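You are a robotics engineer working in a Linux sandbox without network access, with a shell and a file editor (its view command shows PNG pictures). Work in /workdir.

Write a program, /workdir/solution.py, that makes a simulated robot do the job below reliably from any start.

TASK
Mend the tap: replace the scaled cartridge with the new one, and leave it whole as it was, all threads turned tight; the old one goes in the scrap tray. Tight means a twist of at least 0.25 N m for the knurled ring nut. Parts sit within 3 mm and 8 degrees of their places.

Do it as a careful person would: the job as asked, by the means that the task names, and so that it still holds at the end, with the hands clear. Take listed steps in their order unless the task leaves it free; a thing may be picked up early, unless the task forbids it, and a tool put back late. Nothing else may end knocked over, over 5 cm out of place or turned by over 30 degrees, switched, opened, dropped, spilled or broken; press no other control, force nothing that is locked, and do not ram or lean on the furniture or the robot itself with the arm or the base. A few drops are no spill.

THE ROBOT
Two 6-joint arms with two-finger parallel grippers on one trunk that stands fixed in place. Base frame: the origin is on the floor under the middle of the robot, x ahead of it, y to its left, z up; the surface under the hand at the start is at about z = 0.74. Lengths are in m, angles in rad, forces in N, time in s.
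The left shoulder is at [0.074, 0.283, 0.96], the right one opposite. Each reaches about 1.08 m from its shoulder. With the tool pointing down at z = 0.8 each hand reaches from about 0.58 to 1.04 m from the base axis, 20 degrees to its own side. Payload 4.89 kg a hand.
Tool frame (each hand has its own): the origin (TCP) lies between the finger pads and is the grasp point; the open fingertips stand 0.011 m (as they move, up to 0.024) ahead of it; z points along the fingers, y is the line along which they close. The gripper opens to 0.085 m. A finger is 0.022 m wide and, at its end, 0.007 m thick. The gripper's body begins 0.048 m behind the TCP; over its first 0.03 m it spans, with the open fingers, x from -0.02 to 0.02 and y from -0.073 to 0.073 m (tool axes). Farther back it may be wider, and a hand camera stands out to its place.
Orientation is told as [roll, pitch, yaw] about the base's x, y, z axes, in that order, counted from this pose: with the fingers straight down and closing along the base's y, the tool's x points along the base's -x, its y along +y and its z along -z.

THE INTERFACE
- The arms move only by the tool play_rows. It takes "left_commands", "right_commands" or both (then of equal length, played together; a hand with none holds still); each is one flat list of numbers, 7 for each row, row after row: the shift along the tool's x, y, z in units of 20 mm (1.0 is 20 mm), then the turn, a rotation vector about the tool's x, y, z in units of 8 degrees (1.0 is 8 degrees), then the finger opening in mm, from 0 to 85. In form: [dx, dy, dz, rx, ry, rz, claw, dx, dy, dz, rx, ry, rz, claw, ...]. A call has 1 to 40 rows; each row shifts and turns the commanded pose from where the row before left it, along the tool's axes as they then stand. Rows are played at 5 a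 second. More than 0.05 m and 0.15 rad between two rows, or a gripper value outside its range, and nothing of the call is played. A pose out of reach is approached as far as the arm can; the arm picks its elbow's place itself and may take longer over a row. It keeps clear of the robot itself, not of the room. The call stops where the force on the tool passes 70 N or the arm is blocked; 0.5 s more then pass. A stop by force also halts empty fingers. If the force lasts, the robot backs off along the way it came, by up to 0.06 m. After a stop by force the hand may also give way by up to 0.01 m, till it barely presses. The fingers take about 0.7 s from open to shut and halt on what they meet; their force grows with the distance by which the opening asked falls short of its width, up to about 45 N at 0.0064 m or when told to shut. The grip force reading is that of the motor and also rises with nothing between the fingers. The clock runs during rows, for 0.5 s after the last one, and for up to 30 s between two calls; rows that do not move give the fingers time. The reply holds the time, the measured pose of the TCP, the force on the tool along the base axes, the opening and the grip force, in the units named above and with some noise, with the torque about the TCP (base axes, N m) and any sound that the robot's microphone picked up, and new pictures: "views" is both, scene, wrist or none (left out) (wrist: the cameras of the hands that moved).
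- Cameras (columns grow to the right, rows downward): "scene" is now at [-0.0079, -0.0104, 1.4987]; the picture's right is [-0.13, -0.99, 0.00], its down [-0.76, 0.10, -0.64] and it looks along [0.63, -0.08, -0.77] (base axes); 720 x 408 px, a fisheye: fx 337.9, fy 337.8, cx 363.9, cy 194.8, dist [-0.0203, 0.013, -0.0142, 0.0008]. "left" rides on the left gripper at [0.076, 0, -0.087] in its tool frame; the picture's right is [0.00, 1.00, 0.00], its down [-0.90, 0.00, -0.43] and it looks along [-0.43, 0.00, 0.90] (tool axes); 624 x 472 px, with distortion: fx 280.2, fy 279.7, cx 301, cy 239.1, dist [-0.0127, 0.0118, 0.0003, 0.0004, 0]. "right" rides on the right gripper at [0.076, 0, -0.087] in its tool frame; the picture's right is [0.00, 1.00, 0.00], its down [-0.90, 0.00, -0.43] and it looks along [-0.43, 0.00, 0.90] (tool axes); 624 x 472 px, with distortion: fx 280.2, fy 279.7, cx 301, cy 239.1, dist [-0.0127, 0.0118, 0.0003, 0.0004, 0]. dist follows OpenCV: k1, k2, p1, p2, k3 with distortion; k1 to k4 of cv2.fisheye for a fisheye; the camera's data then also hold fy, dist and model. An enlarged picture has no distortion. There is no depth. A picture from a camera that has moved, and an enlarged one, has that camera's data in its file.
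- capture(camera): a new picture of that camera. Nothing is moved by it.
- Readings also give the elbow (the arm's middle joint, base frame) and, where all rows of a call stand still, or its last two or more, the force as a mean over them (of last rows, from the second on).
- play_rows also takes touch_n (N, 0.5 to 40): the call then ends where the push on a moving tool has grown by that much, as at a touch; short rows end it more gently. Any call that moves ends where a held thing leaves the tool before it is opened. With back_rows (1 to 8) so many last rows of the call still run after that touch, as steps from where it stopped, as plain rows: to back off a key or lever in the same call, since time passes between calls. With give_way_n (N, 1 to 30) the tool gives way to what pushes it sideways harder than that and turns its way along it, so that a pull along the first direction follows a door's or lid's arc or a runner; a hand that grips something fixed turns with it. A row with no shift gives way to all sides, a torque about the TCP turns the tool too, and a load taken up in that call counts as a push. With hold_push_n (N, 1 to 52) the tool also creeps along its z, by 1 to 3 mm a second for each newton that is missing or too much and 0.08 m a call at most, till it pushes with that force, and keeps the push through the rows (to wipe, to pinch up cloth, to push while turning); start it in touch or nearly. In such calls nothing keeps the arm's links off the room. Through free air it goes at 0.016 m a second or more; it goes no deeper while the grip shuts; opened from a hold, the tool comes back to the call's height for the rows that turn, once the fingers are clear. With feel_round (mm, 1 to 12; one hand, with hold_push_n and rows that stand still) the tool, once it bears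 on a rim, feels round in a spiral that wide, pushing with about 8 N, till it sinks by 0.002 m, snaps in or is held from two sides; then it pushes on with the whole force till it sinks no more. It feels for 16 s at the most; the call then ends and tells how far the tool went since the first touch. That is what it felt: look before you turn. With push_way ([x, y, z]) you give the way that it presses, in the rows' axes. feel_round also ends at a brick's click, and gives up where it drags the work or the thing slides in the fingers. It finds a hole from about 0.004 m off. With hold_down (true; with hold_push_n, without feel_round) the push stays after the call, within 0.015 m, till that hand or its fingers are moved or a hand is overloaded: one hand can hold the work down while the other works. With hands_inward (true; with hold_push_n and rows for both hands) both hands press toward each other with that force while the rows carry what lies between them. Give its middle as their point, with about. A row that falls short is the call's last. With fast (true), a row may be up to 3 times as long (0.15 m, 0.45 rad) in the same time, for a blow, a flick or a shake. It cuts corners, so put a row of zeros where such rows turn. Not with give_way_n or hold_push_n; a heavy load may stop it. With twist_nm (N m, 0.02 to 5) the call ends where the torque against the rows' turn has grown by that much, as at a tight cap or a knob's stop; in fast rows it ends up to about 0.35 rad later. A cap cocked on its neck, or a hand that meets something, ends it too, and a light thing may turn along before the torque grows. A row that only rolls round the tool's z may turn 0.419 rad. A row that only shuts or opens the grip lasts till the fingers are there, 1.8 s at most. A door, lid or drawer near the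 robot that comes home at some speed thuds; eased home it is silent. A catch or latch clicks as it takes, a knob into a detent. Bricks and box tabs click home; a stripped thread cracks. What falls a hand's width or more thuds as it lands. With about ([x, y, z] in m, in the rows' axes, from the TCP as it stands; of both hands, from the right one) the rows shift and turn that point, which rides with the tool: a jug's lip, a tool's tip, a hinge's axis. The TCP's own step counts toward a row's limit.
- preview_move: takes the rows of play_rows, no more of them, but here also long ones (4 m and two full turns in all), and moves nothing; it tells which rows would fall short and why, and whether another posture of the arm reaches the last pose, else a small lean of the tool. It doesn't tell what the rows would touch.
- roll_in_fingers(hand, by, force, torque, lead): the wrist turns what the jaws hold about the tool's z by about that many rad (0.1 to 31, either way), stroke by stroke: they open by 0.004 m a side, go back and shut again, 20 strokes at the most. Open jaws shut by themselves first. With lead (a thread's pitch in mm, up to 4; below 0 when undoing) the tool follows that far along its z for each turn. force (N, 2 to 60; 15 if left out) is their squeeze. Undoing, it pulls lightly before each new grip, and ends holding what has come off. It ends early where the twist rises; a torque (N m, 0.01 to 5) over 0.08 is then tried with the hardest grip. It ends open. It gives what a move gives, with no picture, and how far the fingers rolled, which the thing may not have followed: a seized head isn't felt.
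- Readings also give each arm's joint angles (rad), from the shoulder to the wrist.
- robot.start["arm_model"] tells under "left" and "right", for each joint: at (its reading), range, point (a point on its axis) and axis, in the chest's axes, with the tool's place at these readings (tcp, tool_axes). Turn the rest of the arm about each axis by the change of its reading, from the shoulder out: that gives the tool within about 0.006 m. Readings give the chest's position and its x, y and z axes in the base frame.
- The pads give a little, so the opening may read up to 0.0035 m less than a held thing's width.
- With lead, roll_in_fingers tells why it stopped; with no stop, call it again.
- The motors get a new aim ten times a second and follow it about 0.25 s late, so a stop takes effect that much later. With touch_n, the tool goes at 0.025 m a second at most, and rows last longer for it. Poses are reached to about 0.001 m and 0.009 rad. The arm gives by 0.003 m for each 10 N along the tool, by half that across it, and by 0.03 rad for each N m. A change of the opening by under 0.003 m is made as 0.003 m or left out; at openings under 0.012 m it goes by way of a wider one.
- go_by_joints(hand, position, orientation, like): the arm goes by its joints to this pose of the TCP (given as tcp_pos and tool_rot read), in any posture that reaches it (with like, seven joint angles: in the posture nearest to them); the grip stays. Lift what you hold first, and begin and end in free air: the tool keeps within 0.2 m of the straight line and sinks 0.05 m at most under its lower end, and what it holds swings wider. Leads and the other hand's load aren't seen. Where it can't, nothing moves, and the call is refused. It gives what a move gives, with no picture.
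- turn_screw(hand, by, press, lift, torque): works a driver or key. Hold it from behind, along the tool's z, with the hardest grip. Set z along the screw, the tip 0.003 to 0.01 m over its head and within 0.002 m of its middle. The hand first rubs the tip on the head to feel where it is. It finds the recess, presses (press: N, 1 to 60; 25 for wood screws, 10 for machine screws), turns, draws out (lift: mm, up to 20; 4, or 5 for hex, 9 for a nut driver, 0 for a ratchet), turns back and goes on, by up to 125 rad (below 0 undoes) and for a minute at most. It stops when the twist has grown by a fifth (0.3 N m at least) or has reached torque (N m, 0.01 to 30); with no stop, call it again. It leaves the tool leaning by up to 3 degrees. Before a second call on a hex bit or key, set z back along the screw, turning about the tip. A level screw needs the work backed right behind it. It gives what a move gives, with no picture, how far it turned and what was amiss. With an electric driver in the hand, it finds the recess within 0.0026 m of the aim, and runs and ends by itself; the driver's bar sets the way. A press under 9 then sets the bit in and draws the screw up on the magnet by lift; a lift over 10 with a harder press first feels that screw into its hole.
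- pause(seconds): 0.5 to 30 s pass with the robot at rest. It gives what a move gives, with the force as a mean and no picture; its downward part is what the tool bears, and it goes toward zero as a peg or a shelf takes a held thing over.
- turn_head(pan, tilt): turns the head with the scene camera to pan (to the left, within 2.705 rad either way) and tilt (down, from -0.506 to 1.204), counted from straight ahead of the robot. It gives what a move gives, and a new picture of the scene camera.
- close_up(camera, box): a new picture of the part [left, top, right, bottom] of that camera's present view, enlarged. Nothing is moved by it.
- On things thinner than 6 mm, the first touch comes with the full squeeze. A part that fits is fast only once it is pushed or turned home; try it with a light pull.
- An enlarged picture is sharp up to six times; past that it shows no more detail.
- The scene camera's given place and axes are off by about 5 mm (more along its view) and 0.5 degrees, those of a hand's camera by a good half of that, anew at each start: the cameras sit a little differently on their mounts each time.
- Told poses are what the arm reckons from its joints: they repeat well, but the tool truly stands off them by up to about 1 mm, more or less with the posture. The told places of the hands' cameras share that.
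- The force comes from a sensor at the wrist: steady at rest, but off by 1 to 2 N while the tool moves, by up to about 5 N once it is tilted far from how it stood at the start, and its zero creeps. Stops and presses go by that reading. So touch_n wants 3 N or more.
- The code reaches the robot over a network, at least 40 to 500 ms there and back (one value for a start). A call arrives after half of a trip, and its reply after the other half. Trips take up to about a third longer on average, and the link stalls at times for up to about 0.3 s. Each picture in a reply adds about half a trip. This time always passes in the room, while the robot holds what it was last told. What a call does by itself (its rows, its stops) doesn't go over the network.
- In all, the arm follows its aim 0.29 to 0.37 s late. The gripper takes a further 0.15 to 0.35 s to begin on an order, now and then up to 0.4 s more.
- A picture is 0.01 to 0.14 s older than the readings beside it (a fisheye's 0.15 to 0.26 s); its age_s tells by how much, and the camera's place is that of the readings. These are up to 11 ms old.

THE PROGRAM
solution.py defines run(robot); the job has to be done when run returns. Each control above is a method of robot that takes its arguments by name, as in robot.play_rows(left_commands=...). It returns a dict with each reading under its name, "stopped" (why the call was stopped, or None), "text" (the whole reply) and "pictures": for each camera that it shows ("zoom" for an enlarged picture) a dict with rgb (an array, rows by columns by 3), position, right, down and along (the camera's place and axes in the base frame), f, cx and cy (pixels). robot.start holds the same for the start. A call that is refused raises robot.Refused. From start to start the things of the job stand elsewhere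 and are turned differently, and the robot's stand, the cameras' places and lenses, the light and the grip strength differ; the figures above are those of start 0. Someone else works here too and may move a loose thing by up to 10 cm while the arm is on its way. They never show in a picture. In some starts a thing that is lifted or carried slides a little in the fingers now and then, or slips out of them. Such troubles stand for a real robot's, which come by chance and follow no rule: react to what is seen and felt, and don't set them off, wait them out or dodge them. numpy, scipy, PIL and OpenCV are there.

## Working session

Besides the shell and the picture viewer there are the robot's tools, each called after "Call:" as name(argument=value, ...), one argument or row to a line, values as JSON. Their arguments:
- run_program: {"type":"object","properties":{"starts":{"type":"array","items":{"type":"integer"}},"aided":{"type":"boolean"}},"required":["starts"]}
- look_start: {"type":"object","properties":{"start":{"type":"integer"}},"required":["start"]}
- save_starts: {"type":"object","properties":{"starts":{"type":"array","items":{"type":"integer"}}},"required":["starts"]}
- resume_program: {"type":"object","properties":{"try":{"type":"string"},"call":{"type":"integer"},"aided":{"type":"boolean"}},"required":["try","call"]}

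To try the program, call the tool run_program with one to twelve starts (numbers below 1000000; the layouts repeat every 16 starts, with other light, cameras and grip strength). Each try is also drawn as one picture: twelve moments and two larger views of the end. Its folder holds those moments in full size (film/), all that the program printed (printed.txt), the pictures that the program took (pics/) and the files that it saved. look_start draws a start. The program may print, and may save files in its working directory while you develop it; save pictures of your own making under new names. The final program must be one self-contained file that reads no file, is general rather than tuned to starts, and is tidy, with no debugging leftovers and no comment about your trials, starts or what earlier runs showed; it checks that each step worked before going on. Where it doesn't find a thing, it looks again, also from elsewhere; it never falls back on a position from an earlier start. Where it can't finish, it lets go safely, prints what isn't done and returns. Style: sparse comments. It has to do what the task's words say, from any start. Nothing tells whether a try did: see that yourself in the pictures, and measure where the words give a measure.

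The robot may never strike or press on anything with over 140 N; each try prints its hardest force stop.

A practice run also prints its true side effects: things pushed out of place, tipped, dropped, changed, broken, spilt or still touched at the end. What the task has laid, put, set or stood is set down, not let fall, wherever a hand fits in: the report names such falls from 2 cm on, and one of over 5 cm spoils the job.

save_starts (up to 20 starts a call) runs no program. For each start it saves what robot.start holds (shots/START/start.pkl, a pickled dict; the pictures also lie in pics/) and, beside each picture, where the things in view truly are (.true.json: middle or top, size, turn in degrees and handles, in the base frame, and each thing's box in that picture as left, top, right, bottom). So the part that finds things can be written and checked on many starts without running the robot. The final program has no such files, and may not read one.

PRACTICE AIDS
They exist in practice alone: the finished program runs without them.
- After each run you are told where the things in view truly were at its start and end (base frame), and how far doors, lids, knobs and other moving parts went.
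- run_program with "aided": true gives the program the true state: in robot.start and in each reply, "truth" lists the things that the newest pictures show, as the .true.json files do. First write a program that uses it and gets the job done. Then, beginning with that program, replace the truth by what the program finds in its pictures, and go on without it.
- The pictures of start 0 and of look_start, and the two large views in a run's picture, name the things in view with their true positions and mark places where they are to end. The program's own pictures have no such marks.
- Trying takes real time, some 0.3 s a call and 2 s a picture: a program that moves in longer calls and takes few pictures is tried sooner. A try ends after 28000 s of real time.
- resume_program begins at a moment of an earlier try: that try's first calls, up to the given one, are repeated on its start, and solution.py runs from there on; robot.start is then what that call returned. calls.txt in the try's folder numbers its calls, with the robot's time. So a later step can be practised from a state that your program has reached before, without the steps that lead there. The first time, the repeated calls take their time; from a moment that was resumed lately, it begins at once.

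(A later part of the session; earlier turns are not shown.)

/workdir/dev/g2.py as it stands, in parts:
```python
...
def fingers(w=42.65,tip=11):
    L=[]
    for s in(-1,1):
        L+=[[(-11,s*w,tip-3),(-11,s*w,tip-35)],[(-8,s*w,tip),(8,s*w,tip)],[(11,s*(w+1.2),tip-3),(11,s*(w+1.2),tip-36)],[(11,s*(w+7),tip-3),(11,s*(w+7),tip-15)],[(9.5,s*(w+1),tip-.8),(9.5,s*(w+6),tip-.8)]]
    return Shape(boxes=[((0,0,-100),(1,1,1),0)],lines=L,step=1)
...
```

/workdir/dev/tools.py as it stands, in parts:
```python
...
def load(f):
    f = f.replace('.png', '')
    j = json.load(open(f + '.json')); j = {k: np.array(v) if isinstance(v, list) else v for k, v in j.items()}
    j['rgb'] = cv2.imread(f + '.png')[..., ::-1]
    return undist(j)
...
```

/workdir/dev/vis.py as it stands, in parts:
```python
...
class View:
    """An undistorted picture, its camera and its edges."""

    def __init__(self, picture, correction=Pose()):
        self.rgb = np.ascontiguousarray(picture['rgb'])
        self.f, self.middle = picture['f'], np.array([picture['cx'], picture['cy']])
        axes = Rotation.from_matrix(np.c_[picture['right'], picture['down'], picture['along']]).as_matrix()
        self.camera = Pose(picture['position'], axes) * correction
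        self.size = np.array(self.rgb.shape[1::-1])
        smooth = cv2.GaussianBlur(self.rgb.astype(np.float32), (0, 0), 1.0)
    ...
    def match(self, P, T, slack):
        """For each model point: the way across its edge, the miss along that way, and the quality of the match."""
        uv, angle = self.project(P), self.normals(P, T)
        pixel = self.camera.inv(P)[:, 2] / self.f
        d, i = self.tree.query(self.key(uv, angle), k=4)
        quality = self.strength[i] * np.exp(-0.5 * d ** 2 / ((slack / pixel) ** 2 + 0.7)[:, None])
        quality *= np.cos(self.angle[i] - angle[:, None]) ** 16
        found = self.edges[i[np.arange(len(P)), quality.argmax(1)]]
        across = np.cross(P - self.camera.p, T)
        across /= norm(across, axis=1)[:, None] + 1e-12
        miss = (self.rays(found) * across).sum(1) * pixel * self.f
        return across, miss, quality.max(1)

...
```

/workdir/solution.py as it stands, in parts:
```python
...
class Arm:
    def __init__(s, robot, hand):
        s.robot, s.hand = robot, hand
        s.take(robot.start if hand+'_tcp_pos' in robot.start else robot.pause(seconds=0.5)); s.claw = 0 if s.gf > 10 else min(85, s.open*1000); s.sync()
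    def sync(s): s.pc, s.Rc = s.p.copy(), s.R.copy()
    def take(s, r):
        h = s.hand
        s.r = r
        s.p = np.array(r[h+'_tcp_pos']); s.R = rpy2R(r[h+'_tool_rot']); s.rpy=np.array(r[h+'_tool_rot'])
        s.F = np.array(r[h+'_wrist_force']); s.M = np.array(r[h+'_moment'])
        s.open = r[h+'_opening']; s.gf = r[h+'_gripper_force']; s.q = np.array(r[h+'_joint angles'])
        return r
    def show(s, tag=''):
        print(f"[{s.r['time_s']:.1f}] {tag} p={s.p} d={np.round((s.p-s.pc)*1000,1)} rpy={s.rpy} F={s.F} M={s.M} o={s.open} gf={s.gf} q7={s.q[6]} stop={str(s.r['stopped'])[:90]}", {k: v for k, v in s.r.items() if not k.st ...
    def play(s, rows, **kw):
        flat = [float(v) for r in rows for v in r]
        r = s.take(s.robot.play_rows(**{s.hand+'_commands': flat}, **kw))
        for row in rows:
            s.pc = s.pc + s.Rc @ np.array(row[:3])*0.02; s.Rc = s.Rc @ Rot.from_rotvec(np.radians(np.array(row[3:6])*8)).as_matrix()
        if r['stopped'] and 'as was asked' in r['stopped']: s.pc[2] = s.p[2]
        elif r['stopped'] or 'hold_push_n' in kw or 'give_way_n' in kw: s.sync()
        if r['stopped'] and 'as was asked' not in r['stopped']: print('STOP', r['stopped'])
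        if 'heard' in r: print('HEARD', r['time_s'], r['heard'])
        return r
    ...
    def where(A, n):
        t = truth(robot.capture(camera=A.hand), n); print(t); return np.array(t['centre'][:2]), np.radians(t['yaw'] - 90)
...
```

View /workdir/tmp/m.png

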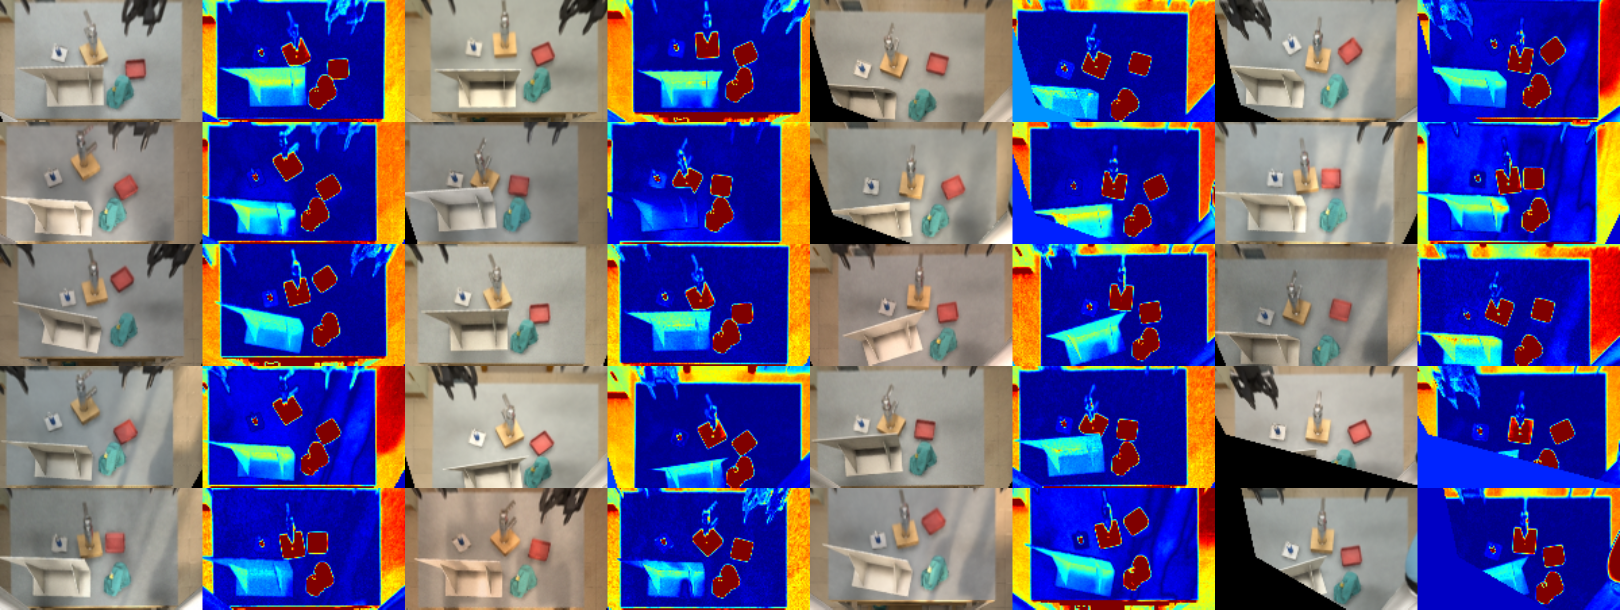

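```bash
cd /workdir && grep -hE "TOUCH|PUSH|PULL|HEARD" runs/014_start{1,7}/printed.txt | cut -c1-120; grep -hE "break|turned|screwed|nut p" runs/014_start1/printed.txt | cut -c1-230; cat dev/e10.py | sed -n 14,50p; python -c "
import json
for f in ('runs/016_start7/pics/438_zoom.json','runs/016_start7/pics/419_zoom.json','runs/016_start7/pics/432_zoom.json'): print(json.load(open(f)))"; python -c "
import cv2
for f in ('438','419','432'): print(cv2.imread(f'/workdir/runs/016_start7/pics/{f}_zoom.png').shape)"; tail -3 runs/014_start1/calls.txt | cut -c1-200
```

```text
HEARD 34.4 pop
PULL tap lever 17.1 grip 52.1
HEARD 62.3 pop
PULL chrome dome 9.2 grip 50.9
PULL scaled cartridge 9.3 grip 51.0
TOUCH new cartridge 10.1
PUSH new cartridge 27.9 8.4 None
TOUCH knurled ring nut 4.3
TOUCH chrome dome 34.8
HEARD 38.4 pop
PULL tap lever 12.7 grip 45.6
HEARD 72.2 pop
PULL chrome dome 12.4 grip 45.6
PULL scaled cartridge 10.2 grip 46.1
TOUCH new cartridge 9.5
PUSH new cartridge 27.2 -0.1 None
TOUCH knurled ring nut 0.7
[94.0] nut p=[0.8346 0.0105 0.8787] d=[-0.5  0.1 -0.3] rpy=[-0.002 -0.003 -3.072] F=[ 1.9 -3.4  0.1] M=[ 0.5  -0.36 -0.05] o=0.0483 gf=51.6 q7=-2.738 stop=None 
[95.1] break p=[0.8346 0.0105 0.8787] d=[-0.5  0.1 -0.3] rpy=[-0.002 -0.002 -3.053] F=[ 2.  -3.4  0.3] M=[ 0.47 -0.39 -0.04] o=0.0483 gf=51.7 q7=-2.721 stop=None 
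[96.2] break p=[0.8346 0.0105 0.8786] d=[-0.5  0.1 -0.4] rpy=[-0.002 -0.002 -3.027] F=[ 1.5 -0.4 -0.5] M=[0.81 0.06 0.01] o=0.0483 gf=51.4 q7=-2.693 stop=None 
[97.2] break p=[0.8345 0.0105 0.8786] d=[-0.6  0.1 -0.4] rpy=[-0.002 -0.002 -3.009] F=[-2.4  2.6  2.3] M=[-0.52  0.28  0.02] o=0.0483 gf=51.9 q7=-2.676 stop=None 
[98.3] break p=[0.8345 0.0105 0.8786] d=[-0.6  0.1 -0.4] rpy=[-0.002 -0.002 -2.988] F=[-2.5  2.6  2.4] M=[-0.45  0.28  0.02] o=0.0483 gf=51.1 q7=-2.655 stop=None 
[102.0] turned p=[0.8344 0.0106 0.8802] d=[-0.7  0.2 -3.5] rpy=[-0.002 -0.001  2.251] F=[-1.1  0.4 -6.1] M=[ 0.06 -0.45 -0.04] o=0.0483 gf=51.3 q7=2.585 stop=None 
[110.9] nut p=[0.8346 0.0105 0.88  ] d=[-0.5  0.1 -0.7] rpy=[ 0.    -0.002 -2.99 ] F=[-2.1  0.3  1.6] M=[-0.71 -0.12 -0.01] o=0.0483 gf=51.4 q7=-2.656 stop=None 
[114.5] turned p=[0.8346 0.0104 0.8817] d=[-0.5  0.  -3.6] rpy=[ 0.    -0.003  2.248] F=[-1.5  0.4 -8.5] M=[ 0.02 -0.05 -0.05] o=0.0483 gf=51.0 q7=2.581 stop=None 
[123.1] nut p=[0.8347 0.0105 0.8817] d=[-0.4  0.1 -0.6] rpy=[-0.002  0.002 -2.985] F=[-0.1 -0.4  2.5] M=[0.07 0.   0.  ] o=0.0483 gf=51.6 q7=-2.651 stop=None 
[126.8] turned p=[0.8347 0.01   0.8833] d=[-0.4 -0.4 -3.7] rpy=[-0.002  0.     2.251] F=[-2.9  0.9 -6.6] M=[ 0.09 -0.33 -0.03] o=0.0483 gf=50.8 q7=2.585 stop=None 
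[136.0] nut p=[0.8351 0.0104 0.8828] d=[ 0.   0.  -1.2] rpy=[-0.002  0.002 -2.986] F=[ 1.  -1.8  1.3] M=[0.11 0.12 0.04] o=0.0483 gf=51.2 q7=-2.653 stop=None 
[139.7] turned p=[0.8345 0.0102 0.887 ] d=[-0.6 -0.2 -1.7] rpy=[ 0.005 -0.001  2.248] F=[ 0.3  0.5 -0.2] M=[-0.08  0.03  0.  ] o=0.0483 gf=51.3 q7=2.58 stop=None 
[247.3] knurled ring nut p=[0.8413 0.4499 0.7642] d=[ 0.3 -0.1 -0.3] rpy=[-0.004  0.002  0.072] F=[-0.2 -0.2  0.5] M=[ 0.04 -0.03  0.01] o=0.0483 gf=51.3 q7=-0.14 stop=None 
[271.6] screwed p=[0.8342 0.0105 0.8891] d=[0.1 0.1 5.5] rpy=[-0.002  0.005 -2.941] F=[-3.6  1.8  8.5] M=[ 0.05 -0.12  0.08] o=0.0483 gf=52.0 q7=-2.608 stop=None 
[282.8] screwed p=[0.8342 0.0106 0.884 ] d=[ 0.1  0.2 -3.4] rpy=[ 0.004  0.006 -2.955] F=[-1.   2.8  4.5] M=[-0.01 -0.13  0.04] o=0.0483 gf=51.6 q7=-2.621 stop=None 
[294.1] screwed p=[0.8341 0.0107 0.8829] d=[0.  0.3 0.6] rpy=[ 0.005  0.003 -2.957] F=[-0.8  0.1  3.1] M=[ 0.05 -0.1   0.04] o=0.0483 gf=51.5 q7=-2.625 stop=None 
[305.2] screwed p=[0.8341 0.0107 0.8817] d=[0.  0.3 1.9] rpy=[ 0.001  0.002 -2.955] F=[-0.2  0.2  4.1] M=[ 0.03 -0.13  0.04] o=0.0483 gf=50.7 q7=-2.623 stop=None 
[316.5] screwed p=[0.8346 0.0106 0.8799] d=[ 0.5  0.2 -0.1] rpy=[ 0.     0.    -2.953] F=[-0.2  0.   2.8] M=[ 0.07 -0.1   0.04] o=0.0483 gf=51.2 q7=-2.62 stop=None 
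[327.2] screwed p=[0.8343 0.0108 0.8787] d=[0.2 0.4 1.7] rpy=[ 0.003  0.007 -2.953] F=[2.3 0.6 2.8] M=[ 0.04 -0.02  0.03] o=0.0483 gf=51.1 q7=-2.621 stop=None 
    az = np.radians(45); d = at(u(az), 0); P = np.array([0.56, 0.02, 1.15])
    RH = down(az, -np.pi/2)
    H.go(P - 0.1*d - [0, 0.1, 0], down(az)); H.go(P - 0.1*d, RH); H.show('right flat')
    for n, xy, yaw, g, spot in (('dome', (0.819, 0.4), 0.6, 0.0253, (0.8, -0.36)), ('nut', (0.891, 0.47), 0.6, 0.0245, (0.72, -0.42)), ('lever', np.array([0.921, 0.324]) - 0.0315*u(np.radians(-10)), np.radians(-10), 0.0232, (0.8, -0.48))):
        L.go(at(L.p, max(L.p[2], 0.94)), down(yaw)); L.go([0.76, 0.25, 1.05]); L.go(at(xy, 0.9), claw=78); L.go(at(xy, 0.82)); shot(L, at(xy, 0.76), 0.12, n+' table')
        L.go(at(xy, T+g), step=0.015); L.grip(0); L.show('grip'); shot(L, L.p, 0.1, n+' gripped')
        L.go(at(xy, 0.9)); L.go([0.74, 0.2, 1.12]); L.go(P, down(az+np.pi/2)); shot(L, P, 0.1, n+' in hand'); shot(H, P, 0.16 if n == 'lever' else 0.08, n+' side')
        H.go(P - 0.07*d + [0, 0, 0.07]); shot(H, P, 0.16 if n == 'lever' else 0.08, n+' level')
        H.go(P - 0.16*d); L.go(P, down(az)); shot(H, P, 0.08, n+' side2')
        RL = down(az, np.pi/2)
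        L.go(P, RL); L.show('opposed')
        if n != 'lever': L.go(P, RL @ Rz(np.pi/2)); L.show('crossed')
        H.go(P - 0.07*d + [0, 0, 0.06]); shot(H, P, 0.12 if n == 'lever' else 0.08, n+' bottom straight')
        H.go(P - 0.09*d); shot(H, P - (0.02*d), 0.16 if n == 'lever' else 0.09, n+' bottom')
        G = P - 0.018*d if n != 'lever' else P - 0.012*d + [0, 0, -0.055]
        H.go(G - 0.07*d); r = H.go(G, step=0.005, touch_n=6); H.show('approach'); print(r['text'][-500:])
        H.grip(0); H.show('grip'); L.show('left'); L.grip(80); L.go(P + 0.06*d); L.show('left away'); robot.capture(camera='scene')
        H.go(G - 0.08*d - [0, 0.05, 0]); H.go([0.65, -0.25, 1.1], down(az)); L.go([0.7, 0.2, 1.12], down(0))
        H.go(at(spot, 0.9), down(0)); H.go(at(spot, 0.8)); H.move(at(spot, 0.74), step=0.004, touch_n=4); H.show('down'); H.grip(80); H.sync()
        H.go(at(spot, 0.83)); shot(H, at(spot, 0.75), 0.13, n+' upside down'); H.go(at(spot, 0.83), down(2.0)); shot(H, at(spot, 0.75), 0.13, n+' upside down 2')
        H.go([0.65, -0.25, 1.1], down(az)); H.go(P - 0.1*d, RH)
{'position': [0.742, 0.0265, 1.0272], 'right': [0.1766, 0.9843, -0.001], 'down': [0.8871, -0.1588, 0.4333], 'along': [0.4264, -0.0776, -0.9012], 'f': 821.4, 'cx': 315.0, 'cy': 235.9, 'age_s': 0.093}
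{'position': [0.704, -0.3014, 1.1369], 'right': [-0.002, 1.0, 0.0024], 'down': [0.9045, 0.0009, 0.4265], 'along': [0.4265, 0.003, -0.9045], 'f': 278.3, 'cx': 304.1, 'cy': 238.8, 'age_s': 0.09}
{'position': [-0.003, -0.0002, 1.5053], 'right': [-0.0024, -1.0, 0.0], 'down': [-0.717, 0.0018, -0.697], 'along': [0.697, -0.0017, -0.717], 'f': 547.4, 'cx': 357.2, 'cy': 337.8, 'age_s': 0.234}
(471, 624, 3)
(471, 624, 3)
(720, 720, 3)
212 371.0 s pause
213 371.2 s capture
214 371.5 s capture
```

```bash
mkdir -p /workdir/dev/src && cd /workdir/dev/src && cat > 1_geometry.py <<'EOF'
"""Replaces the cartridge of a mixer tap: lever, dome, ring nut and cartridge come off, and go back in reverse order."""
import copy
from itertools import product

import cv2
import numpy as np
from scipy import ndimage
from scipy.spatial import cKDTree
from scipy.spatial.transform import Rotation

MM = 0.001
DEG = np.pi / 180
UP = np.array([0.0, 0.0, 1.0])
TABLE = 0.74
norm = np.linalg.norm


class Setback(Exception):
    """A step did not work out."""


# Geometry

def turn(x=0.0, y=0.0, z=0.0):
    return cv2.Rodrigues(np.array([x, y, z], float))[0]


def wrap(angle):
    return (angle + np.pi) % (2 * np.pi) - np.pi


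def heading(way):
    return np.arctan2(way[1], way[0])


def fan(limit, step):
    """Angles to both sides of zero, the smallest first; limit and step in degrees."""
    return [a * DEG for a in sorted(range(-limit, limit + 1, step), key=abs) if a > -180]


class Pose:
    def __init__(self, p=(0, 0, 0), R=np.eye(3)):
        self.p, self.R = np.array(p, float), R

    def __mul__(self, other):
        return Pose(self(other.p), self.R @ other.R)

    def __call__(self, points):
        return np.asarray(points) @ self.R.T + self.p

    def __add__(self, shift):
        return Pose(self.p + shift, self.R)

    def screwed(self, rise=0.0, angle=0.0):
        return self * Pose(rise * UP, turn(z=angle))

    @property
    def inv(self):
        return Pose(-self.p @ self.R, self.R.T)

    @property
    def rotvec(self):
        return Rotation.from_matrix(self.R).as_rotvec()

    @property
    def tilt(self):
        return np.arccos(np.clip(self.R[2, 2], -1, 1))

    @property
    def lean(self):
        side = np.array([-self.R[1, 2], self.R[0, 2], 0])
        return side / (norm(side) + 1e-12) * self.tilt

    @property
    def yaw(self):
        return np.arctan2(self.R[1, 0] - self.R[0, 1], self.R[0, 0] + self.R[1, 1])


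def standing(place, z, yaw):
    return Pose([place[0], place[1], z], turn(z=yaw))


class Shape:
    """A solid of tubes and boxes, given in mm, and the edges by which it shows in a picture."""

    def __init__(self, tubes=(), boxes=(), rims=(), walls=(), lines=(), step=2.0):
        self.tubes = np.reshape(tubes, (-1, 4)) * MM
        self.boxes = [(Pose(np.multiply(middle, MM), turn(y=-slope * DEG)), np.multiply(size, MM / 2))
                      for middle, size, slope in boxes]
        self.walls, self.step = np.reshape(walls, (-1, 3)) * MM, step * MM
        edges = [self.line(*np.multiply(ends, MM)) for corners in lines for ends in zip(corners, corners[1:])]
        for r, z, *middle in rims:
            a = np.linspace(0, 2 * np.pi, max(16, int(2 * np.pi * r / step)), endpoint=False)
            out = np.c_[np.cos(a), np.sin(a), 0 * a]
            edges.append(np.c_[(r * out + [*(middle or (0, 0)), z]) * MM, np.cross(UP, out)])
        self.edges = np.vstack(edges)

    def line(self, a, b):
        n = max(2, int(norm(b - a) / self.step))
        return np.c_[a + np.outer((np.arange(n) + 0.5) / n, b - a), np.tile((b - a) / norm(b - a), (n, 1))]

    @property
    def points(self):
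        return self.edges[::5, :3]

    def topped(self, other, z):
        both = copy.copy(self)
        both.tubes = np.vstack([self.tubes, other.tubes * [0, 1, 1, 1] + [0, 0, z, z]])
        both.boxes = self.boxes + [(pose + z * UP, half) for pose, half in other.boxes]
        both.walls = np.vstack([self.walls, other.walls + [0, z, z]])
        edges = np.vstack([self.edges, other.edges + [0, 0, z, 0, 0, 0]])
        both.edges = edges[both.distance(edges[:, :3]) > -MM]
        return both

    def distance(self, P):
        r, z, (r0, r1, z0, z1) = np.hypot(P[..., :1], P[..., 1:2]), P[..., 2:], self.tubes.T
        across, along = np.maximum(np.where(r0 > 0, r0, -1) - r, r - r1), np.maximum(z0 - z, z - z1)
        gap = np.where((across > 0) & (along > 0), np.hypot(across, along), np.maximum(across, along))
        gap = gap.min(-1, initial=9)
        for pose, half in self.boxes:
            x, y, z = np.moveaxis(abs(pose.inv(P)) - half, -1, 0)
            outside = np.sqrt(sum(np.maximum(g, 0) ** 2 for g in (x, y, z)))
            gap = np.minimum(gap, outside + np.minimum(np.maximum(np.maximum(x, y), z), 0))
        return gap

    def hides(self, P, eye):
        rays = (eye - P) / norm(eye - P, axis=1)[:, None]
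        reach = np.arange(1, 30) ** 1.3 * self.step / 2
        return self.distance(P[:, None] + reach[:, None] * rays[:, None]).min(1) < -0.2 * self.step

    def outline(self, pose, eye):
        """Points on the edges that show from the eye, and the edges' directions there."""
        eye, edges = pose.inv(eye), [self.edges]
        for (r, z0, z1), side in product(self.walls, (-1, 1)):
            if norm(eye[:2]) > 1.3 * r:
                out = r * turn(z=heading(eye) + side * np.arccos(r / norm(eye[:2])))[:, 0]
                edges.append(self.line(out + z0 * UP, out + z1 * UP))
        P, T = np.hsplit(np.vstack(edges), 2)
        seen = ~self.hides(P, eye) & (norm(np.cross(T, eye - P), axis=1) > 0.3 * norm(eye - P, axis=1))
        return pose(P[seen]), T[seen] @ pose.R.T


def rectangle(x0, x1, y, z):
    return [(x0, y, z), (x1, y, z), (x1, -y, z), (x0, -y, z), (x0, y, z)]


def mirrored(*lines):
    return [[(x, side * y, z) for x, y, z in line] for line in lines for side in (-1, 1)]


def pan(x, y, z, corner):
    boxes, lines = [((0, 0, 2), (2 * x, 2 * y, 4), 0)], []
    for s in (-1, 1):
        boxes += [((s * (x - 1), 0, z / 2), (2, 2 * y, z), 0), ((0, s * (y - 1), z / 2), (2 * x, 2, z), 0)]
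        lines += [[(s * x, corner - y, z), (s * x, y - corner, z)], [(corner - x, s * y, z), (x - corner, s * y, z)]]
    return Shape(boxes=boxes, lines=lines, step=4)


# Each shape stands on its origin; x runs along the spout, the lever's arm or the cartridge's lug.
TAP = Shape(
    tubes=[(0, 32, 25, 29), (0, 27.5, 25, 100), (18, 27.5, 100, 112), (18, 21, 112, 125)],
    boxes=[((10, 0, 12.5), (150, 160, 25), 0), ((65, 0, 83), (92, 28, 16), 8)],
    rims=[(32, 27), (27.5, 112)], walls=[(27.5, 30, 112)],
    lines=[rectangle(-65, 85, 80, 25), rectangle(-65, 85, 80, 0)], step=3)
LEVER = Shape(
    tubes=[(0, 24, 1, 22), (0, 22.6, 0, 23.3), (0, 13, 23, 26)], boxes=[((53, 0, 24), (67, 20.6, 6.4), 8)],
    rims=[(22.8, 0), (24, 1.2), (22.7, 23.3), (2.5, 27.5, 6, 4), (2.5, 27.5, 6, -4)], walls=[(24, 1, 21)],
    lines=[rectangle(-4.8, 4.8, 4.8, 0)]
    + mirrored(*[[(23, 9.9, z), (x, 9.9, z + 8.8), (x, 0, z + 8.8)] for x, z in ((86.2, 16.5), (85.3, 23.1))]))
DOME = Shape(
    tubes=[(25.5, 27.5, 0, 29), (23.5, 26, 29, 32), (20, 24, 32, 34.5), (13.3, 21, 34.5, 36.5)],
    rims=[(27.5, 0), (25.5, 0), (27.3, 29), (13.3, 37)], walls=[(27.5, 0, 29)])
NUT = Shape(
    tubes=[(21.2, 24, 0, 24), (12.7, 23, 22, 25.4)],
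    rims=[(24, 0.3), (21.8, 0), (24, 24), (22.6, 25.4), (12.7, 25.4), (12.7, 22)], walls=[(24.2, 1, 24)])
CARTRIDGE = Shape(
    tubes=[(0, 17.5, 0, 36.4), (0, 12.3, 36, 45.6)], boxes=[((0, 0, 55), (8.6, 8.6, 18), 0), ((19, 0, 26), (3, 6, 18), 0)],
    rims=[(17.3, 0.5), (16.9, 36.4), (12.5, 36.4), (12.5, 45.3)], walls=[(17.5, 1, 36), (12.5, 37, 45)],
    lines=[rectangle(-4.3, 4.3, 4.3, 63.8), rectangle(-4.5, 4.5, 4.5, 46)]
    + mirrored([(4.5, 4.5, 46), (4.5, 4.5, 64)], [(-4.5, 4.5, 46), (-4.5, 4.5, 64)], [(17.3, 3, 17), (17.3, 3, 35)],
               [(20.4, 0, 35), (20.4, 3, 35), (20.4, 3, 17), (20.4, 0, 17)]), step=1.5)
DISH = pan(55, 55, 11, 10)
TRAY = pan(70, 60, 27, 12)
LEAFLET = Shape(
    boxes=[((0, 0, 1), (194, 420, 2), 0), ((18, 0, 133), (8, 420, 305), 30.2), ((-38, 0, 70), (90, 256, 140), 0)],
    lines=mirrored([(96, 210, 2), (-97, 210, 2), (-97, 0, 2)], [(96, 210, 2), (-57, 210, 265), (-57, 0, 265)]), step=10)
FINGERS = Shape(
    lines=mirrored([(11, 42.8, -8), (11, 42.8, 24)], [(-8, 42.8, -11), (8, 42.8, -11)], [(-11, 44, -8), (-11, 44, 25)],
                   [(-9.5, 43.8, -10.2), (-9.5, 48.8, -10.2)]), step=1)
EOF
cat > 2_vision.py <<'EOF'


# Pictures

CELL = 0.005
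GRID = np.stack(np.meshgrid(np.arange(0.25, 1.3, CELL), np.arange(-0.8, 0.8, CELL), TABLE, indexing='ij'), -1)[:, :, 0]
WORK_AREA = (abs(GRID[..., 0] - 0.78) < 0.26) & (abs(GRID[..., 1]) < 0.52)


def lookup(plan, P):
    i, j = np.moveaxis(np.rint((P[..., :2] - GRID[0, 0, :2]) / CELL).astype(int), -1, 0)
    return plan[np.clip(i, 0, plan.shape[0] - 1), np.clip(j, 0, plan.shape[1] - 1)]


def peaks(plan, least, apart, most):
    places = []
    while plan.max() > least and len(places) < most:
        places.append(GRID.reshape(-1, 3)[plan.argmax()])
        plan = plan * (norm(GRID - places[-1], axis=2) > apart)
    return places


class View:
    """An undistorted picture, its camera and its edges."""

    def __init__(self, picture, correction=Pose()):
        self.rgb = np.ascontiguousarray(picture['rgb'])
        self.f, self.middle = picture['f'], np.array([picture['cx'], picture['cy']])
        axes = Rotation.from_matrix(np.c_[picture['right'], picture['down'], picture['along']]).as_matrix()
        self.camera = Pose(picture['position'], axes) * correction
        self.size = np.array(self.rgb.shape[1::-1])
        smooth = cv2.GaussianBlur(self.rgb.astype(np.float32), (0, 0), 1.0)
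        gx, gy = (cv2.Sobel(smooth, -1, *d, scale=1 / 8) for d in ((1, 0), (0, 1)))
        a, b = (gx * gx - gy * gy).mean(2), (2 * gx * gy).mean(2)
        slope, angle = np.hypot(a, b) ** 0.5, np.arctan2(b, a) / 2
        grain = max(0.35, np.percentile(slope, 30))
        dx, dy = ((100 * slope * g(angle)).astype(np.int16) for g in (np.cos, np.sin))
        v, u = np.nonzero(cv2.Canny(dx, dy, 250 * grain, 450 * grain, L2gradient=True))
        self.angle = angle[v, u]
        normal = np.c_[np.cos(self.angle), np.sin(self.angle)]
        before, here, after = (ndimage.map_coordinates(slope, (np.c_[u, v] + k * normal).T[::-1], order=1)
                               for k in (-1, 0, 1))
        peak = np.clip((after - before) / (2 * np.maximum(2 * here - before - after, 1e-3)), -1, 1)
        self.edges = np.c_[u, v] + peak[:, None] * normal
        self.strength = here / (here + 0.22 * np.sqrt(smooth[v, u].mean(1) + 10))
        self.tree = cKDTree(self.key(self.edges, self.angle))
        self.maps = {}

    @staticmethod
    def key(uv, angle):
        return np.c_[uv, 2.5 * np.cos(2 * angle), 2.5 * np.sin(2 * angle)]

    def project(self, P):
        Q = self.camera.inv(P)
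        return self.middle + self.f * Q[..., :2] / np.maximum(Q[..., 2:], 1e-3)

    def shows(self, P):
        uv = self.project(P)
        return ((uv > 2) & (uv < self.size - 3)).all(-1)

    def plan(self, image, height=0.0):
        """The image as it falls on the grid, at a height over the table."""
        uv = self.project(GRID + height * UP).astype(np.float32)
        return cv2.remap(image.astype(np.float32), uv, None, cv2.INTER_LINEAR)

    def tint(self):
        """The colour of each pixel against that of the table, whatever its brightness."""
        tint = np.log(cv2.blur(self.rgb, (3, 3)) + 8.0)
        tint -= tint.mean(2, keepdims=True)
        return tint - np.median(self.plan(tint)[WORK_AREA & self.shows(GRID)], 0)

    def edge_distance(self, keep):
        u, v = np.clip(np.rint(self.edges[keep]), 0, self.size - 1).astype(int).T
        empty = np.ones(self.rgb.shape[:2], np.uint8)
        empty[v, u] = 0
        return cv2.distanceTransform(empty, cv2.DIST_L2, 3)

    def normals(self, P, T):
        along = self.project(P + T * MM) - self.project(P)
        return np.arctan2(along[:, 0], -along[:, 1])

    def match(self, P, T, slack):
        """For each model point: the way across its edge, the miss along that way, and the quality of the match."""
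        angle, depth = self.normals(P, T), self.camera.inv(P)[:, 2]
        d, i = self.tree.query(self.key(self.project(P), angle), k=4)
        quality = self.strength[i] * np.exp(-0.5 * d ** 2 / ((slack * self.f / depth) ** 2 + 0.7)[:, None])
        quality *= np.cos(self.angle[i] - angle[:, None]) ** 16
        found = self.edges[i[np.arange(len(P)), quality.argmax(1)]]
        rays = np.c_[(found - self.middle) / self.f, np.ones(len(P))] @ self.camera.R.T
        across = np.cross(P - self.camera.p, T)
        across /= norm(across, axis=1)[:, None] + 1e-12
        return across, (rays * across).sum(1) * depth, quality.max(1)

    def nearness(self, blur):
        if blur not in self.maps:
            self.maps[blur] = maps = np.zeros((12, *self.rgb.shape[:2]), np.float32)
            for k, least in product(range(12), (0.3, 0.65)):
                keep = (np.cos(2 * self.angle - k * np.pi / 6) > np.cos(30 * DEG)) & (self.strength > least)
                maps[k] += 0.5 / (1 + np.minimum(self.edge_distance(keep) / blur, 9) ** 3)
        return self.maps[blur]

    def sweep(self, shape, pose, shifts, step):
        P, T = shape.outline(pose, self.camera.p)
        P, T = P[::len(P) // 120 + 1], T[::len(P) // 120 + 1]
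        bins = np.rint(self.normals(P, T) * 12 / np.pi).astype(int) % 12
        u, v = np.moveaxis(np.clip(np.rint(self.project(P + shifts[:, None])), 0, self.size - 1).astype(int), -1, 0)
        blur = 1.5 ** round(np.log(max(1.3, 0.8 * step * self.f / norm(pose.p - self.camera.p))) / np.log(1.5))
        return self.nearness(blur)[bins, v, u].mean(1)


def settle(views, shape, pose, spread, slack=1.5 * MM, axes=np.eye(3)):
    """Draws a pose onto the edges; gives the score and the pose. spread: how far it may shift and turn on each axis."""
    spread, moved = np.array(spread, float), np.zeros(6)
    for k, width in enumerate(np.geomspace(slack, 0.2 * MM, 9)):
        if k % 4 == 0:
            outlines = [(view, *shape.outline(pose, view.camera.p)) for view in views]
            outlines = [(view, pose.inv(P)[view.shows(P)], (T @ pose.R)[view.shows(P)]) for view, P, T in outlines]
        if any(min(len(Q), len(view.edges)) < 30 for view, Q, _ in outlines):
            return 0.0, pose
        P = np.vstack([pose(Q) for _, Q, _ in outlines])
        matches = [view.match(pose(Q), T @ pose.R.T, width) for view, Q, T in outlines]
        across, miss, quality = map(np.concatenate, zip(*matches))
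        J = np.c_[across @ axes, np.cross(P - pose.p, across) @ axes] * spread
        weighted = J.T * quality / (0.6 * MM) ** 2
        change = np.linalg.solve(weighted @ J + np.eye(6), weighted @ miss - moved)
        moved += change
        change *= spread
        pose = Pose(pose.p + axes @ change[:3], turn(*axes @ change[3:]) @ pose.R)
    return quality.mean(), pose


def search(views, shape, guesses, extent, step, spread, axes=np.eye(3), keep=4):
    """The best fit near any of the guessed poses. extent: how far to look along each axis."""
    grid = np.meshgrid(*[np.arange(-round(e / step), round(e / step) + 1) * step for e in extent])
    shifts = np.reshape(grid, (3, -1)).T @ axes.T
    tries = []
    for guess in guesses:
        scores = sum(view.sweep(shape, guess, shifts, step) for view in views)
        for _ in range(2):
            shift = shifts[scores.argmax()]
            tries.append((scores.max(), guess + shift))
            scores[norm(shifts - shift, axis=1) < 1.5 * step] = 0
    tries.sort(key=lambda t: -t[0])
    return best(settle(views, shape, pose, spread, step, axes) for _, pose in tries[:keep])


def best(fits):
    return max(fits, key=lambda fit: fit[0], default=(0.0, None))
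EOF
cat > 3_arm.py <<'EOF'


# Arms. A hand's pose has its origin at the TCP, z toward the wrist and the camera on the side of -x.

FLIP = np.array([-1.0, 1.0, -1.0])
CAMERA = Pose([-0.076, 0, 0.087], np.diag(FLIP) @ turn(y=-25.5 * DEG) @ turn(z=90 * DEG))
OPEN = 0.085


def fingertip(opening):
    """How far the fingertips stand ahead of the TCP."""
    return np.sqrt(0.0575 ** 2 - (0.037 - (OPEN - opening) / 2) ** 2) - 0.033


def hand_spheres(opening):
    y, z = opening / 2 / MM, -fingertip(opening) / MM
    finger = [(-7, y + 4, z + 4, 4), (7, y + 4, z + 4, 4), (-6, y + 6, z + 18, 6), (6, y + 6, z + 18, 6),
              (0, y + 11, z + 42, 13), (0, 32 + y / 2, 55, 20), (0, 38, 85, 24)]
    body = [(0, 0, 80, 32), (0, 0, 115, 40), (0, 0, 155, 42), (0, 0, 195, 44), (-80, 0, 98, 33)]
    return np.vstack([finger, np.multiply(finger, [1, -1, 1, 1]), body]) * MM


class Arm:
    def __init__(self, robot, name):
        self.robot, self.name, self.side = robot, name, 1 if name == 'left' else -1
        self.base = np.array([0.06, 0.42 * self.side, 0.96])
        self.rest = standing((0.68, 0.42 * self.side), 1.17, -45 * DEG * self.side)
        lens = robot.start['pictures'][name]
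        self.f, self.middle, self.size = lens['f'], np.array([lens['cx'], lens['cy']]), lens['rgb'].shape[1::-1]
        self.correction = Pose()
        self.read(robot.start)
        self.aim, self.claw = self.pose, OPEN
        self.load = self.held = None

    def read(self, reply):
        self.reply = reply
        R = Rotation.from_euler('xyz', reply[self.name + '_tool_rot']).as_matrix()
        self.pose = Pose(reply[self.name + '_tcp_pos'], R * FLIP)
        self.push, self.twist = reply[self.name + '_wrist_force'][2], reply[self.name + '_moment'][2]
        self.opening = reply[self.name + '_opening']

    def posture(self, pose):
        """The arm's plane (out, left, up), the axis of the second wrist joint and the roll of the last one."""
        reach = pose(0.242 * UP) - self.base
        plane = turn(z=heading(reach) + self.side * np.arcsin(min(1, 0.134 / norm(reach[:2])))).T
        x, y, _ = plane[1] @ pose.R
        return plane, pose.R @ [y, -x, 0], np.arctan2(x, y)

    def links(self, pose):
        """The arm as spheres (x, y, z, radius), or None where the pose is out of reach."""
        (_, left, _), axis, roll = self.posture(pose)
        wrist, inward = pose(0.242 * UP), -0.134 * self.side * left
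        end = wrist - 0.1 * axis / norm(axis) - inward
        span = norm(end - self.base)
        if not 0.2 < span < 0.811 or abs(roll) > 2.95 or norm(axis) < 0.35:
            return None
        way, along = (end - self.base) / span, (span ** 2 + 0.425 ** 2 - 0.392 ** 2) / (2 * span)
        elbow = self.base + along * way + np.sqrt(0.425 ** 2 - along ** 2) * np.cross(way, left)
        runs = ((self.base + inward, elbow + inward, 9, 0.052), (elbow + inward, elbow, 3, 0.068),
                (elbow, end, 9, 0.043), (end, end + inward, 3, 0.06), (wrist, wrist, 1, 0.06))
        return np.vstack([np.linspace([*a, radius], [*b, radius], n) for a, b, n, radius in runs])

    def spheres(self, pose, opening=None):
        links = self.links(pose)
        if links is None:
            return None
        hand = hand_spheres(self.opening if self.load else self.claw if opening is None else opening)
        if self.load:
            hand = np.vstack([hand, np.pad(self.held(self.load.shape.points[::2]), ((0, 0), (0, 1)))])
        return np.vstack([links, np.c_[pose(hand[:, :3]), hand[:, 3]]])

    def line(self, a, b, step):
        """Poses on the straight way from a to b, turning the way round that the wrist allows."""
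        ends = []
        for pose in (a, b):
            plane, _, roll = self.posture(pose)
            wound = heading(plane[0]) + roll
            ends.append(np.r_[pose.p, pose.lean[:2], wound + wrap(pose.yaw - wound)])
        change = ends[1] - ends[0]
        n = int(max(norm(change[:3]) / step, (norm(change[3:5]) + abs(change[5])) / 0.145)) + 1
        return [Pose(v[:3], turn(*v[3:5]) @ turn(z=v[5])) for v in np.linspace(*ends, n + 1)[1:]]

    def play(self, poses, **options):
        """Plays the poses as rows; tells whether a touch or twist that was asked for ended them."""
        for first in range(0, len(poses), 40):
            rows = []
            for pose in poses[first:first + 40]:
                step, self.aim = self.aim.inv * pose, pose
                rows += [*step.p * FLIP / 0.02, *step.rotvec * FLIP / (8 * DEG), self.claw / MM]
            self.read(self.robot.play_rows(**{self.name + '_commands': np.round(rows, 6).tolist()}, **options))
            stopped = self.reply['stopped']
            if stopped or 'hold_push_n' in options:
                self.aim = self.pose
            if self.load and self.opening < self.claw + 1.2 * MM:
                part, self.load = self.load, None
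                raise Setback(f'the {part.name} slipped out of the fingers')
            if stopped and 'asked' not in stopped:
                raise Setback(f'the {self.name} arm was stopped: {stopped}')
            if stopped:
                return True
        return False

    def glide(self, goal, step=0.02, **options):
        return self.play(self.line(self.aim, goal, step), **options)

    def follow(self, poses):
        """Moves through free air and makes sure of arriving."""
        goal = poses[-1]
        self.play(poses)
        for tolerance in (0.6 * MM, 2 * MM, 3 * MM):
            miss = goal.inv * self.pose
            if norm(miss.p) < tolerance and norm(miss.rotvec) < 0.005 + 10 * tolerance:
                return
            self.aim = self.pose if norm(miss.rotvec) > 0.008 else Pose(self.pose.p, self.aim.R)
            self.glide(goal)
        self.aim = self.pose
        raise Setback(f'the {self.name} arm fell short of its goal')

    def roll(self, angle, rise=0.0, step=0.41, **options):
        shares = np.linspace(0, 1, int(abs(angle) / step) + 2)[1:]
        return self.play([self.aim.screwed(k * rise, k * angle) for k in shares], **options)

    def grip(self, opening):
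        self.claw = min(opening, OPEN)
        self.play([self.aim])

    def look(self, points, margin):
        """An enlarged picture that holds the points, with a margin round them."""
        Q = (self.pose * CAMERA).inv(points)
        depth = np.maximum(Q[:, 2:], 0.03)
        low, high = ((Q[:, :2] - margin) / depth).min(0), ((Q[:, :2] + margin) / depth).max(0)
        low = np.clip(self.middle + self.f * low, 0, np.subtract(self.size, 100))
        high = np.clip(self.middle + self.f * high, low + 100, self.size)
        reply = self.robot.close_up(camera=self.name, box=[int(v) for v in (*low, *high)])
        return View(reply['pictures']['zoom'], self.correction)

    def calibrate(self):
        """Finds how the camera sits on its mount from where it sees the open fingers."""
        view = self.look(self.pose(FINGERS.points), 0.015)
        hand = Pose(self.pose.p, (view.camera * CAMERA.inv).R)
        score, seen = search([view], FINGERS, [hand], (0.008, 0.008, 0.012), MM,
                             [0.005] * 3 + [0.001, 0.001, 0.005], view.camera.R)
        if score > 0.4:
            self.correction = view.camera.inv * hand * seen.inv * view.camera
        return score > 0.4
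EOF
cd /workdir && cat > dev/e12.py <<'EOF'


def run(robot):
    import pickle
    log = []
    class R:
        start = robot.start
        def __getattr__(s, k): return getattr(robot, k)
        def close_up(s, **kw):
            r = robot.close_up(**kw); log.append(dict(cam=kw['camera'], pic=r['pictures']['zoom'], truth=r.get('truth'), hands=[(a.pose.p, a.pose.R, a.opening) for a in arms], corr=[(a.correction.p, a.correction.R) for a in arms])); return r
    rb = R(); arms = [Arm(rb, n) for n in ('left', 'right')]
    for a in arms:
        a.follow(a.line(a.aim, a.rest, 0.04)); print(a.calibrate(), np.round(a.correction.p*1000, 1), np.round(a.correction.rotvec/DEG, 2), a.posture(a.pose)[2], a.reply[a.name+'_joint angles'], a.reply[a.name+'_elbow'], a.links(a.pose)[11])
    robot.turn_head(pan=0, tilt=0.8)
    rb.close_up(camera='scene', box=[150, 60, 580, 330])
    for a in arms: a.look(a.pose(FINGERS.points), 1.0)
    pickle.dump(log, open('shots.pkl', 'wb'))
EOF
cat dev/src/[123]*.py dev/e12.py > solution.py && python -c "import solution"
```

```text
(no output)
```

Call:
run_program(
  starts=[15,8],
  aided=true,
)

```text
start 15: the program crashed; ended at 6 s after 1 calls; force stops 0; side effects: none; picture: runs/017_start15/film.png
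truly, at the start (base frame, m): mixer tap middle [0.848, 0.04, 0.802], turned 104.0 degrees; new cartridge middle [0.8, 0.237, 0.776], turned 100.0 degrees; chrome dome middle [0.826, 0.035, 0.871], turned 104.0 degrees; tap lever middle [0.856, 0.042, 0.906], turned 104.0 degrees; tap scrap top [0.929, -0.165, 0.744], turned 124.0 degrees; leaflet middle [0.528, 0.211, 0.873], turned 79.0 degrees; small teal t-shirt middle [0.547, -0.171, 0.777], its own corners (two of the hem, then the upper outer ends) [[0.477, -0.172, 0.742], [0.531, -0.173, 0.741], [0.574, -0.266, 0.741], [0.487, -0.09, 0.745]], the middle of its top edge [0.638, -0.178, 0.741], 20% lying open
truly, at the end (base frame, m): mixer tap middle [0.848, 0.04, 0.802], turned 104.0 degrees; new cartridge middle [0.8, 0.237, 0.776], turned 100.0 degrees; chrome dome middle [0.826, 0.035, 0.871], turned 104.0 degrees; tap lever middle [0.856, 0.042, 0.906], turned 104.0 degrees; tap scrap top [0.929, -0.165, 0.744], turned 124.0 degrees; leaflet middle [0.464, 0.229, 0.873], turned 94.0 degrees; small teal t-shirt middle [0.547, -0.171, 0.777], its own corners (two of the hem, then the upper outer ends) [[0.477, -0.172, 0.742], [0.531, -0.173, 0.741], [0.574, -0.266, 0.741], [0.487, -0.09, 0.745]], the middle of its top edge [0.638, -0.178, 0.741], 20% lying open
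Traceback (most recent call last):
  File "solution.py", line 495, in run
    a.follow(a.line(a.aim, a.rest, 0.04)); print(a.calibrate(), np.round(a.correction.p*1000, 1), np.round(a.correction.rotvec/DEG, 2), a.posture(a.pose)[2], a.reply[a.name+'_joint angles'], a.reply[a.name+'_elbow'], a.links(a.pose)[11])
    ~~~~~~~~^^^^^^^^^^^^^^^^^^^^^^^^^^^^^
  File "solution.py", line 446, in follow
    self.play(poses)
    ~~~~~~~~~^^^^^^^
  File "solution.py", line 435, in play
    raise Setback(f'the {self.name} arm was stopped: {stopped}')
<run_path>.Setback: the left arm was stopped: stopped in row 27 (left hand): the arm was blocked; the commanded pose is now the measured one

start 8: the program crashed; ended at 0 s after 1 calls; force stops 0; side effects: none; picture: runs/017_start8/film.png
truly, at the start (base frame, m): mixer tap middle [0.764, 0.146, 0.802], turned 61.0 degrees; new cartridge middle [0.769, 0.372, 0.776], turned 77.0 degrees; chrome dome middle [0.744, 0.157, 0.871], turned 61.0 degrees; tap lever middle [0.771, 0.142, 0.906], turned 61.0 degrees; tap scrap top [0.715, -0.088, 0.744], turned 81.0 degrees; small teal t-shirt middle [0.497, -0.071, 0.777], its own corners (two of the hem, then the upper outer ends) [[0.427, -0.072, 0.742], [0.481, -0.073, 0.741], [0.524, -0.166, 0.741], [0.437, 0.01, 0.745]], the middle of its top edge [0.588, -0.078, 0.741], 20% lying open; leaflet middle [0.503, 0.291, 0.873], turned 94.0 degrees; scrap tray middle [0.715, -0.088, 0.754], turned 81.0 degrees
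truly, at the end (base frame, m): mixer tap middle [0.764, 0.146, 0.802], turned 61.0 degrees; new cartridge middle [0.769, 0.372, 0.776], turned 77.0 degrees; chrome dome middle [0.744, 0.157, 0.871], turned 61.0 degrees; tap lever middle [0.771, 0.142, 0.906], turned 61.0 degrees; tap scrap top [0.715, -0.088, 0.744], turned 81.0 degrees; small teal t-shirt middle [0.497, -0.071, 0.777], its own corners (two of the hem, then the upper outer ends) [[0.427, -0.072, 0.742], [0.481, -0.073, 0.741], [0.524, -0.166, 0.741], [0.437, 0.01, 0.745]], the middle of its top edge [0.588, -0.078, 0.741], 20% lying open; leaflet middle [0.503, 0.291, 0.873], turned 94.0 degrees; scrap tray middle [0.715, -0.088, 0.754], turned 81.0 degrees
Traceback (most recent call last):
  File "solution.py", line 495, in run
    a.follow(a.line(a.aim, a.rest, 0.04)); print(a.calibrate(), np.round(a.correction.p*1000, 1), np.round(a.correction.rotvec/DEG, 2), a.posture(a.pose)[2], a.reply[a.name+'_joint angles'], a.reply[a.name+'_elbow'], a.links(a.pose)[11])
    ~~~~~~~~^^^^^^^^^^^^^^^^^^^^^^^^^^^^^
  File "solution.py", line 446, in follow
    self.play(poses)
    ~~~~~~~~~^^^^^^^
  File "solution.py", line 427, in play
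    self.read(self.robot.play_rows(**{self.name + '_commands': np.round(rows, 6).tolist()}, **options))
              ~~~~~~~~~~~~~~~~~~~~^^^^^^^^^^^^^^^^^^^^^^^^^^^^^^^^^^^^^^^^^^^^^^^^^^^^^^^^^^^^^^^^^^^^
Refused: row 1 steps farther than a row can; nothing moved
```

```bash
cd /workdir && sed -i "s/Pose(reply\[self.name + '_tcp_pos'\], R \* FLIP)/Pose(reply[self.name + '_tcp_pos'], R)/" dev/src/3_arm.py && cat dev/src/[123]*.py dev/e12.py > solution.py && python -c "
from solution import *
import pickle
np.set_printoptions(precision=3,suppress=True)
class R: start=pickle.load(open('shots/15/start.pkl','rb'))
for n in ('left','right'):
    a=Arm(R,n); L=a.line(a.aim,a.rest,.04); print(len(L),L[0].p,L[0].rotvec,L[-1].p,L[-1].rotvec,a.posture(a.pose)[2],a.reply[n+'_joint angles'],a.reply[n+'_elbow'],a.links(a.pose)[11])
"
```

```text
6 [0.578 0.327 1.127] [-0.     0.002 -0.131] [0.68 0.42 1.17] [ 0.     0.    -0.785] -0.044572037941946724 [-0.045, 0.003, 0.0, 1.63, 1.632, 1.571, -0.045] [0.0622, 0.413, 1.3851] [0.062 0.42  1.385 0.068]
6 [ 0.575 -0.284  1.101] [0.    0.    0.131] [ 0.68 -0.42  1.17] [0.    0.    0.785] -0.05844733103260347 [0.059, 0.033, 0.0, 1.679, 1.712, 1.571, 0.059] [0.0738, -0.412, 1.3849] [ 0.074 -0.419  1.385  0.068]
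```

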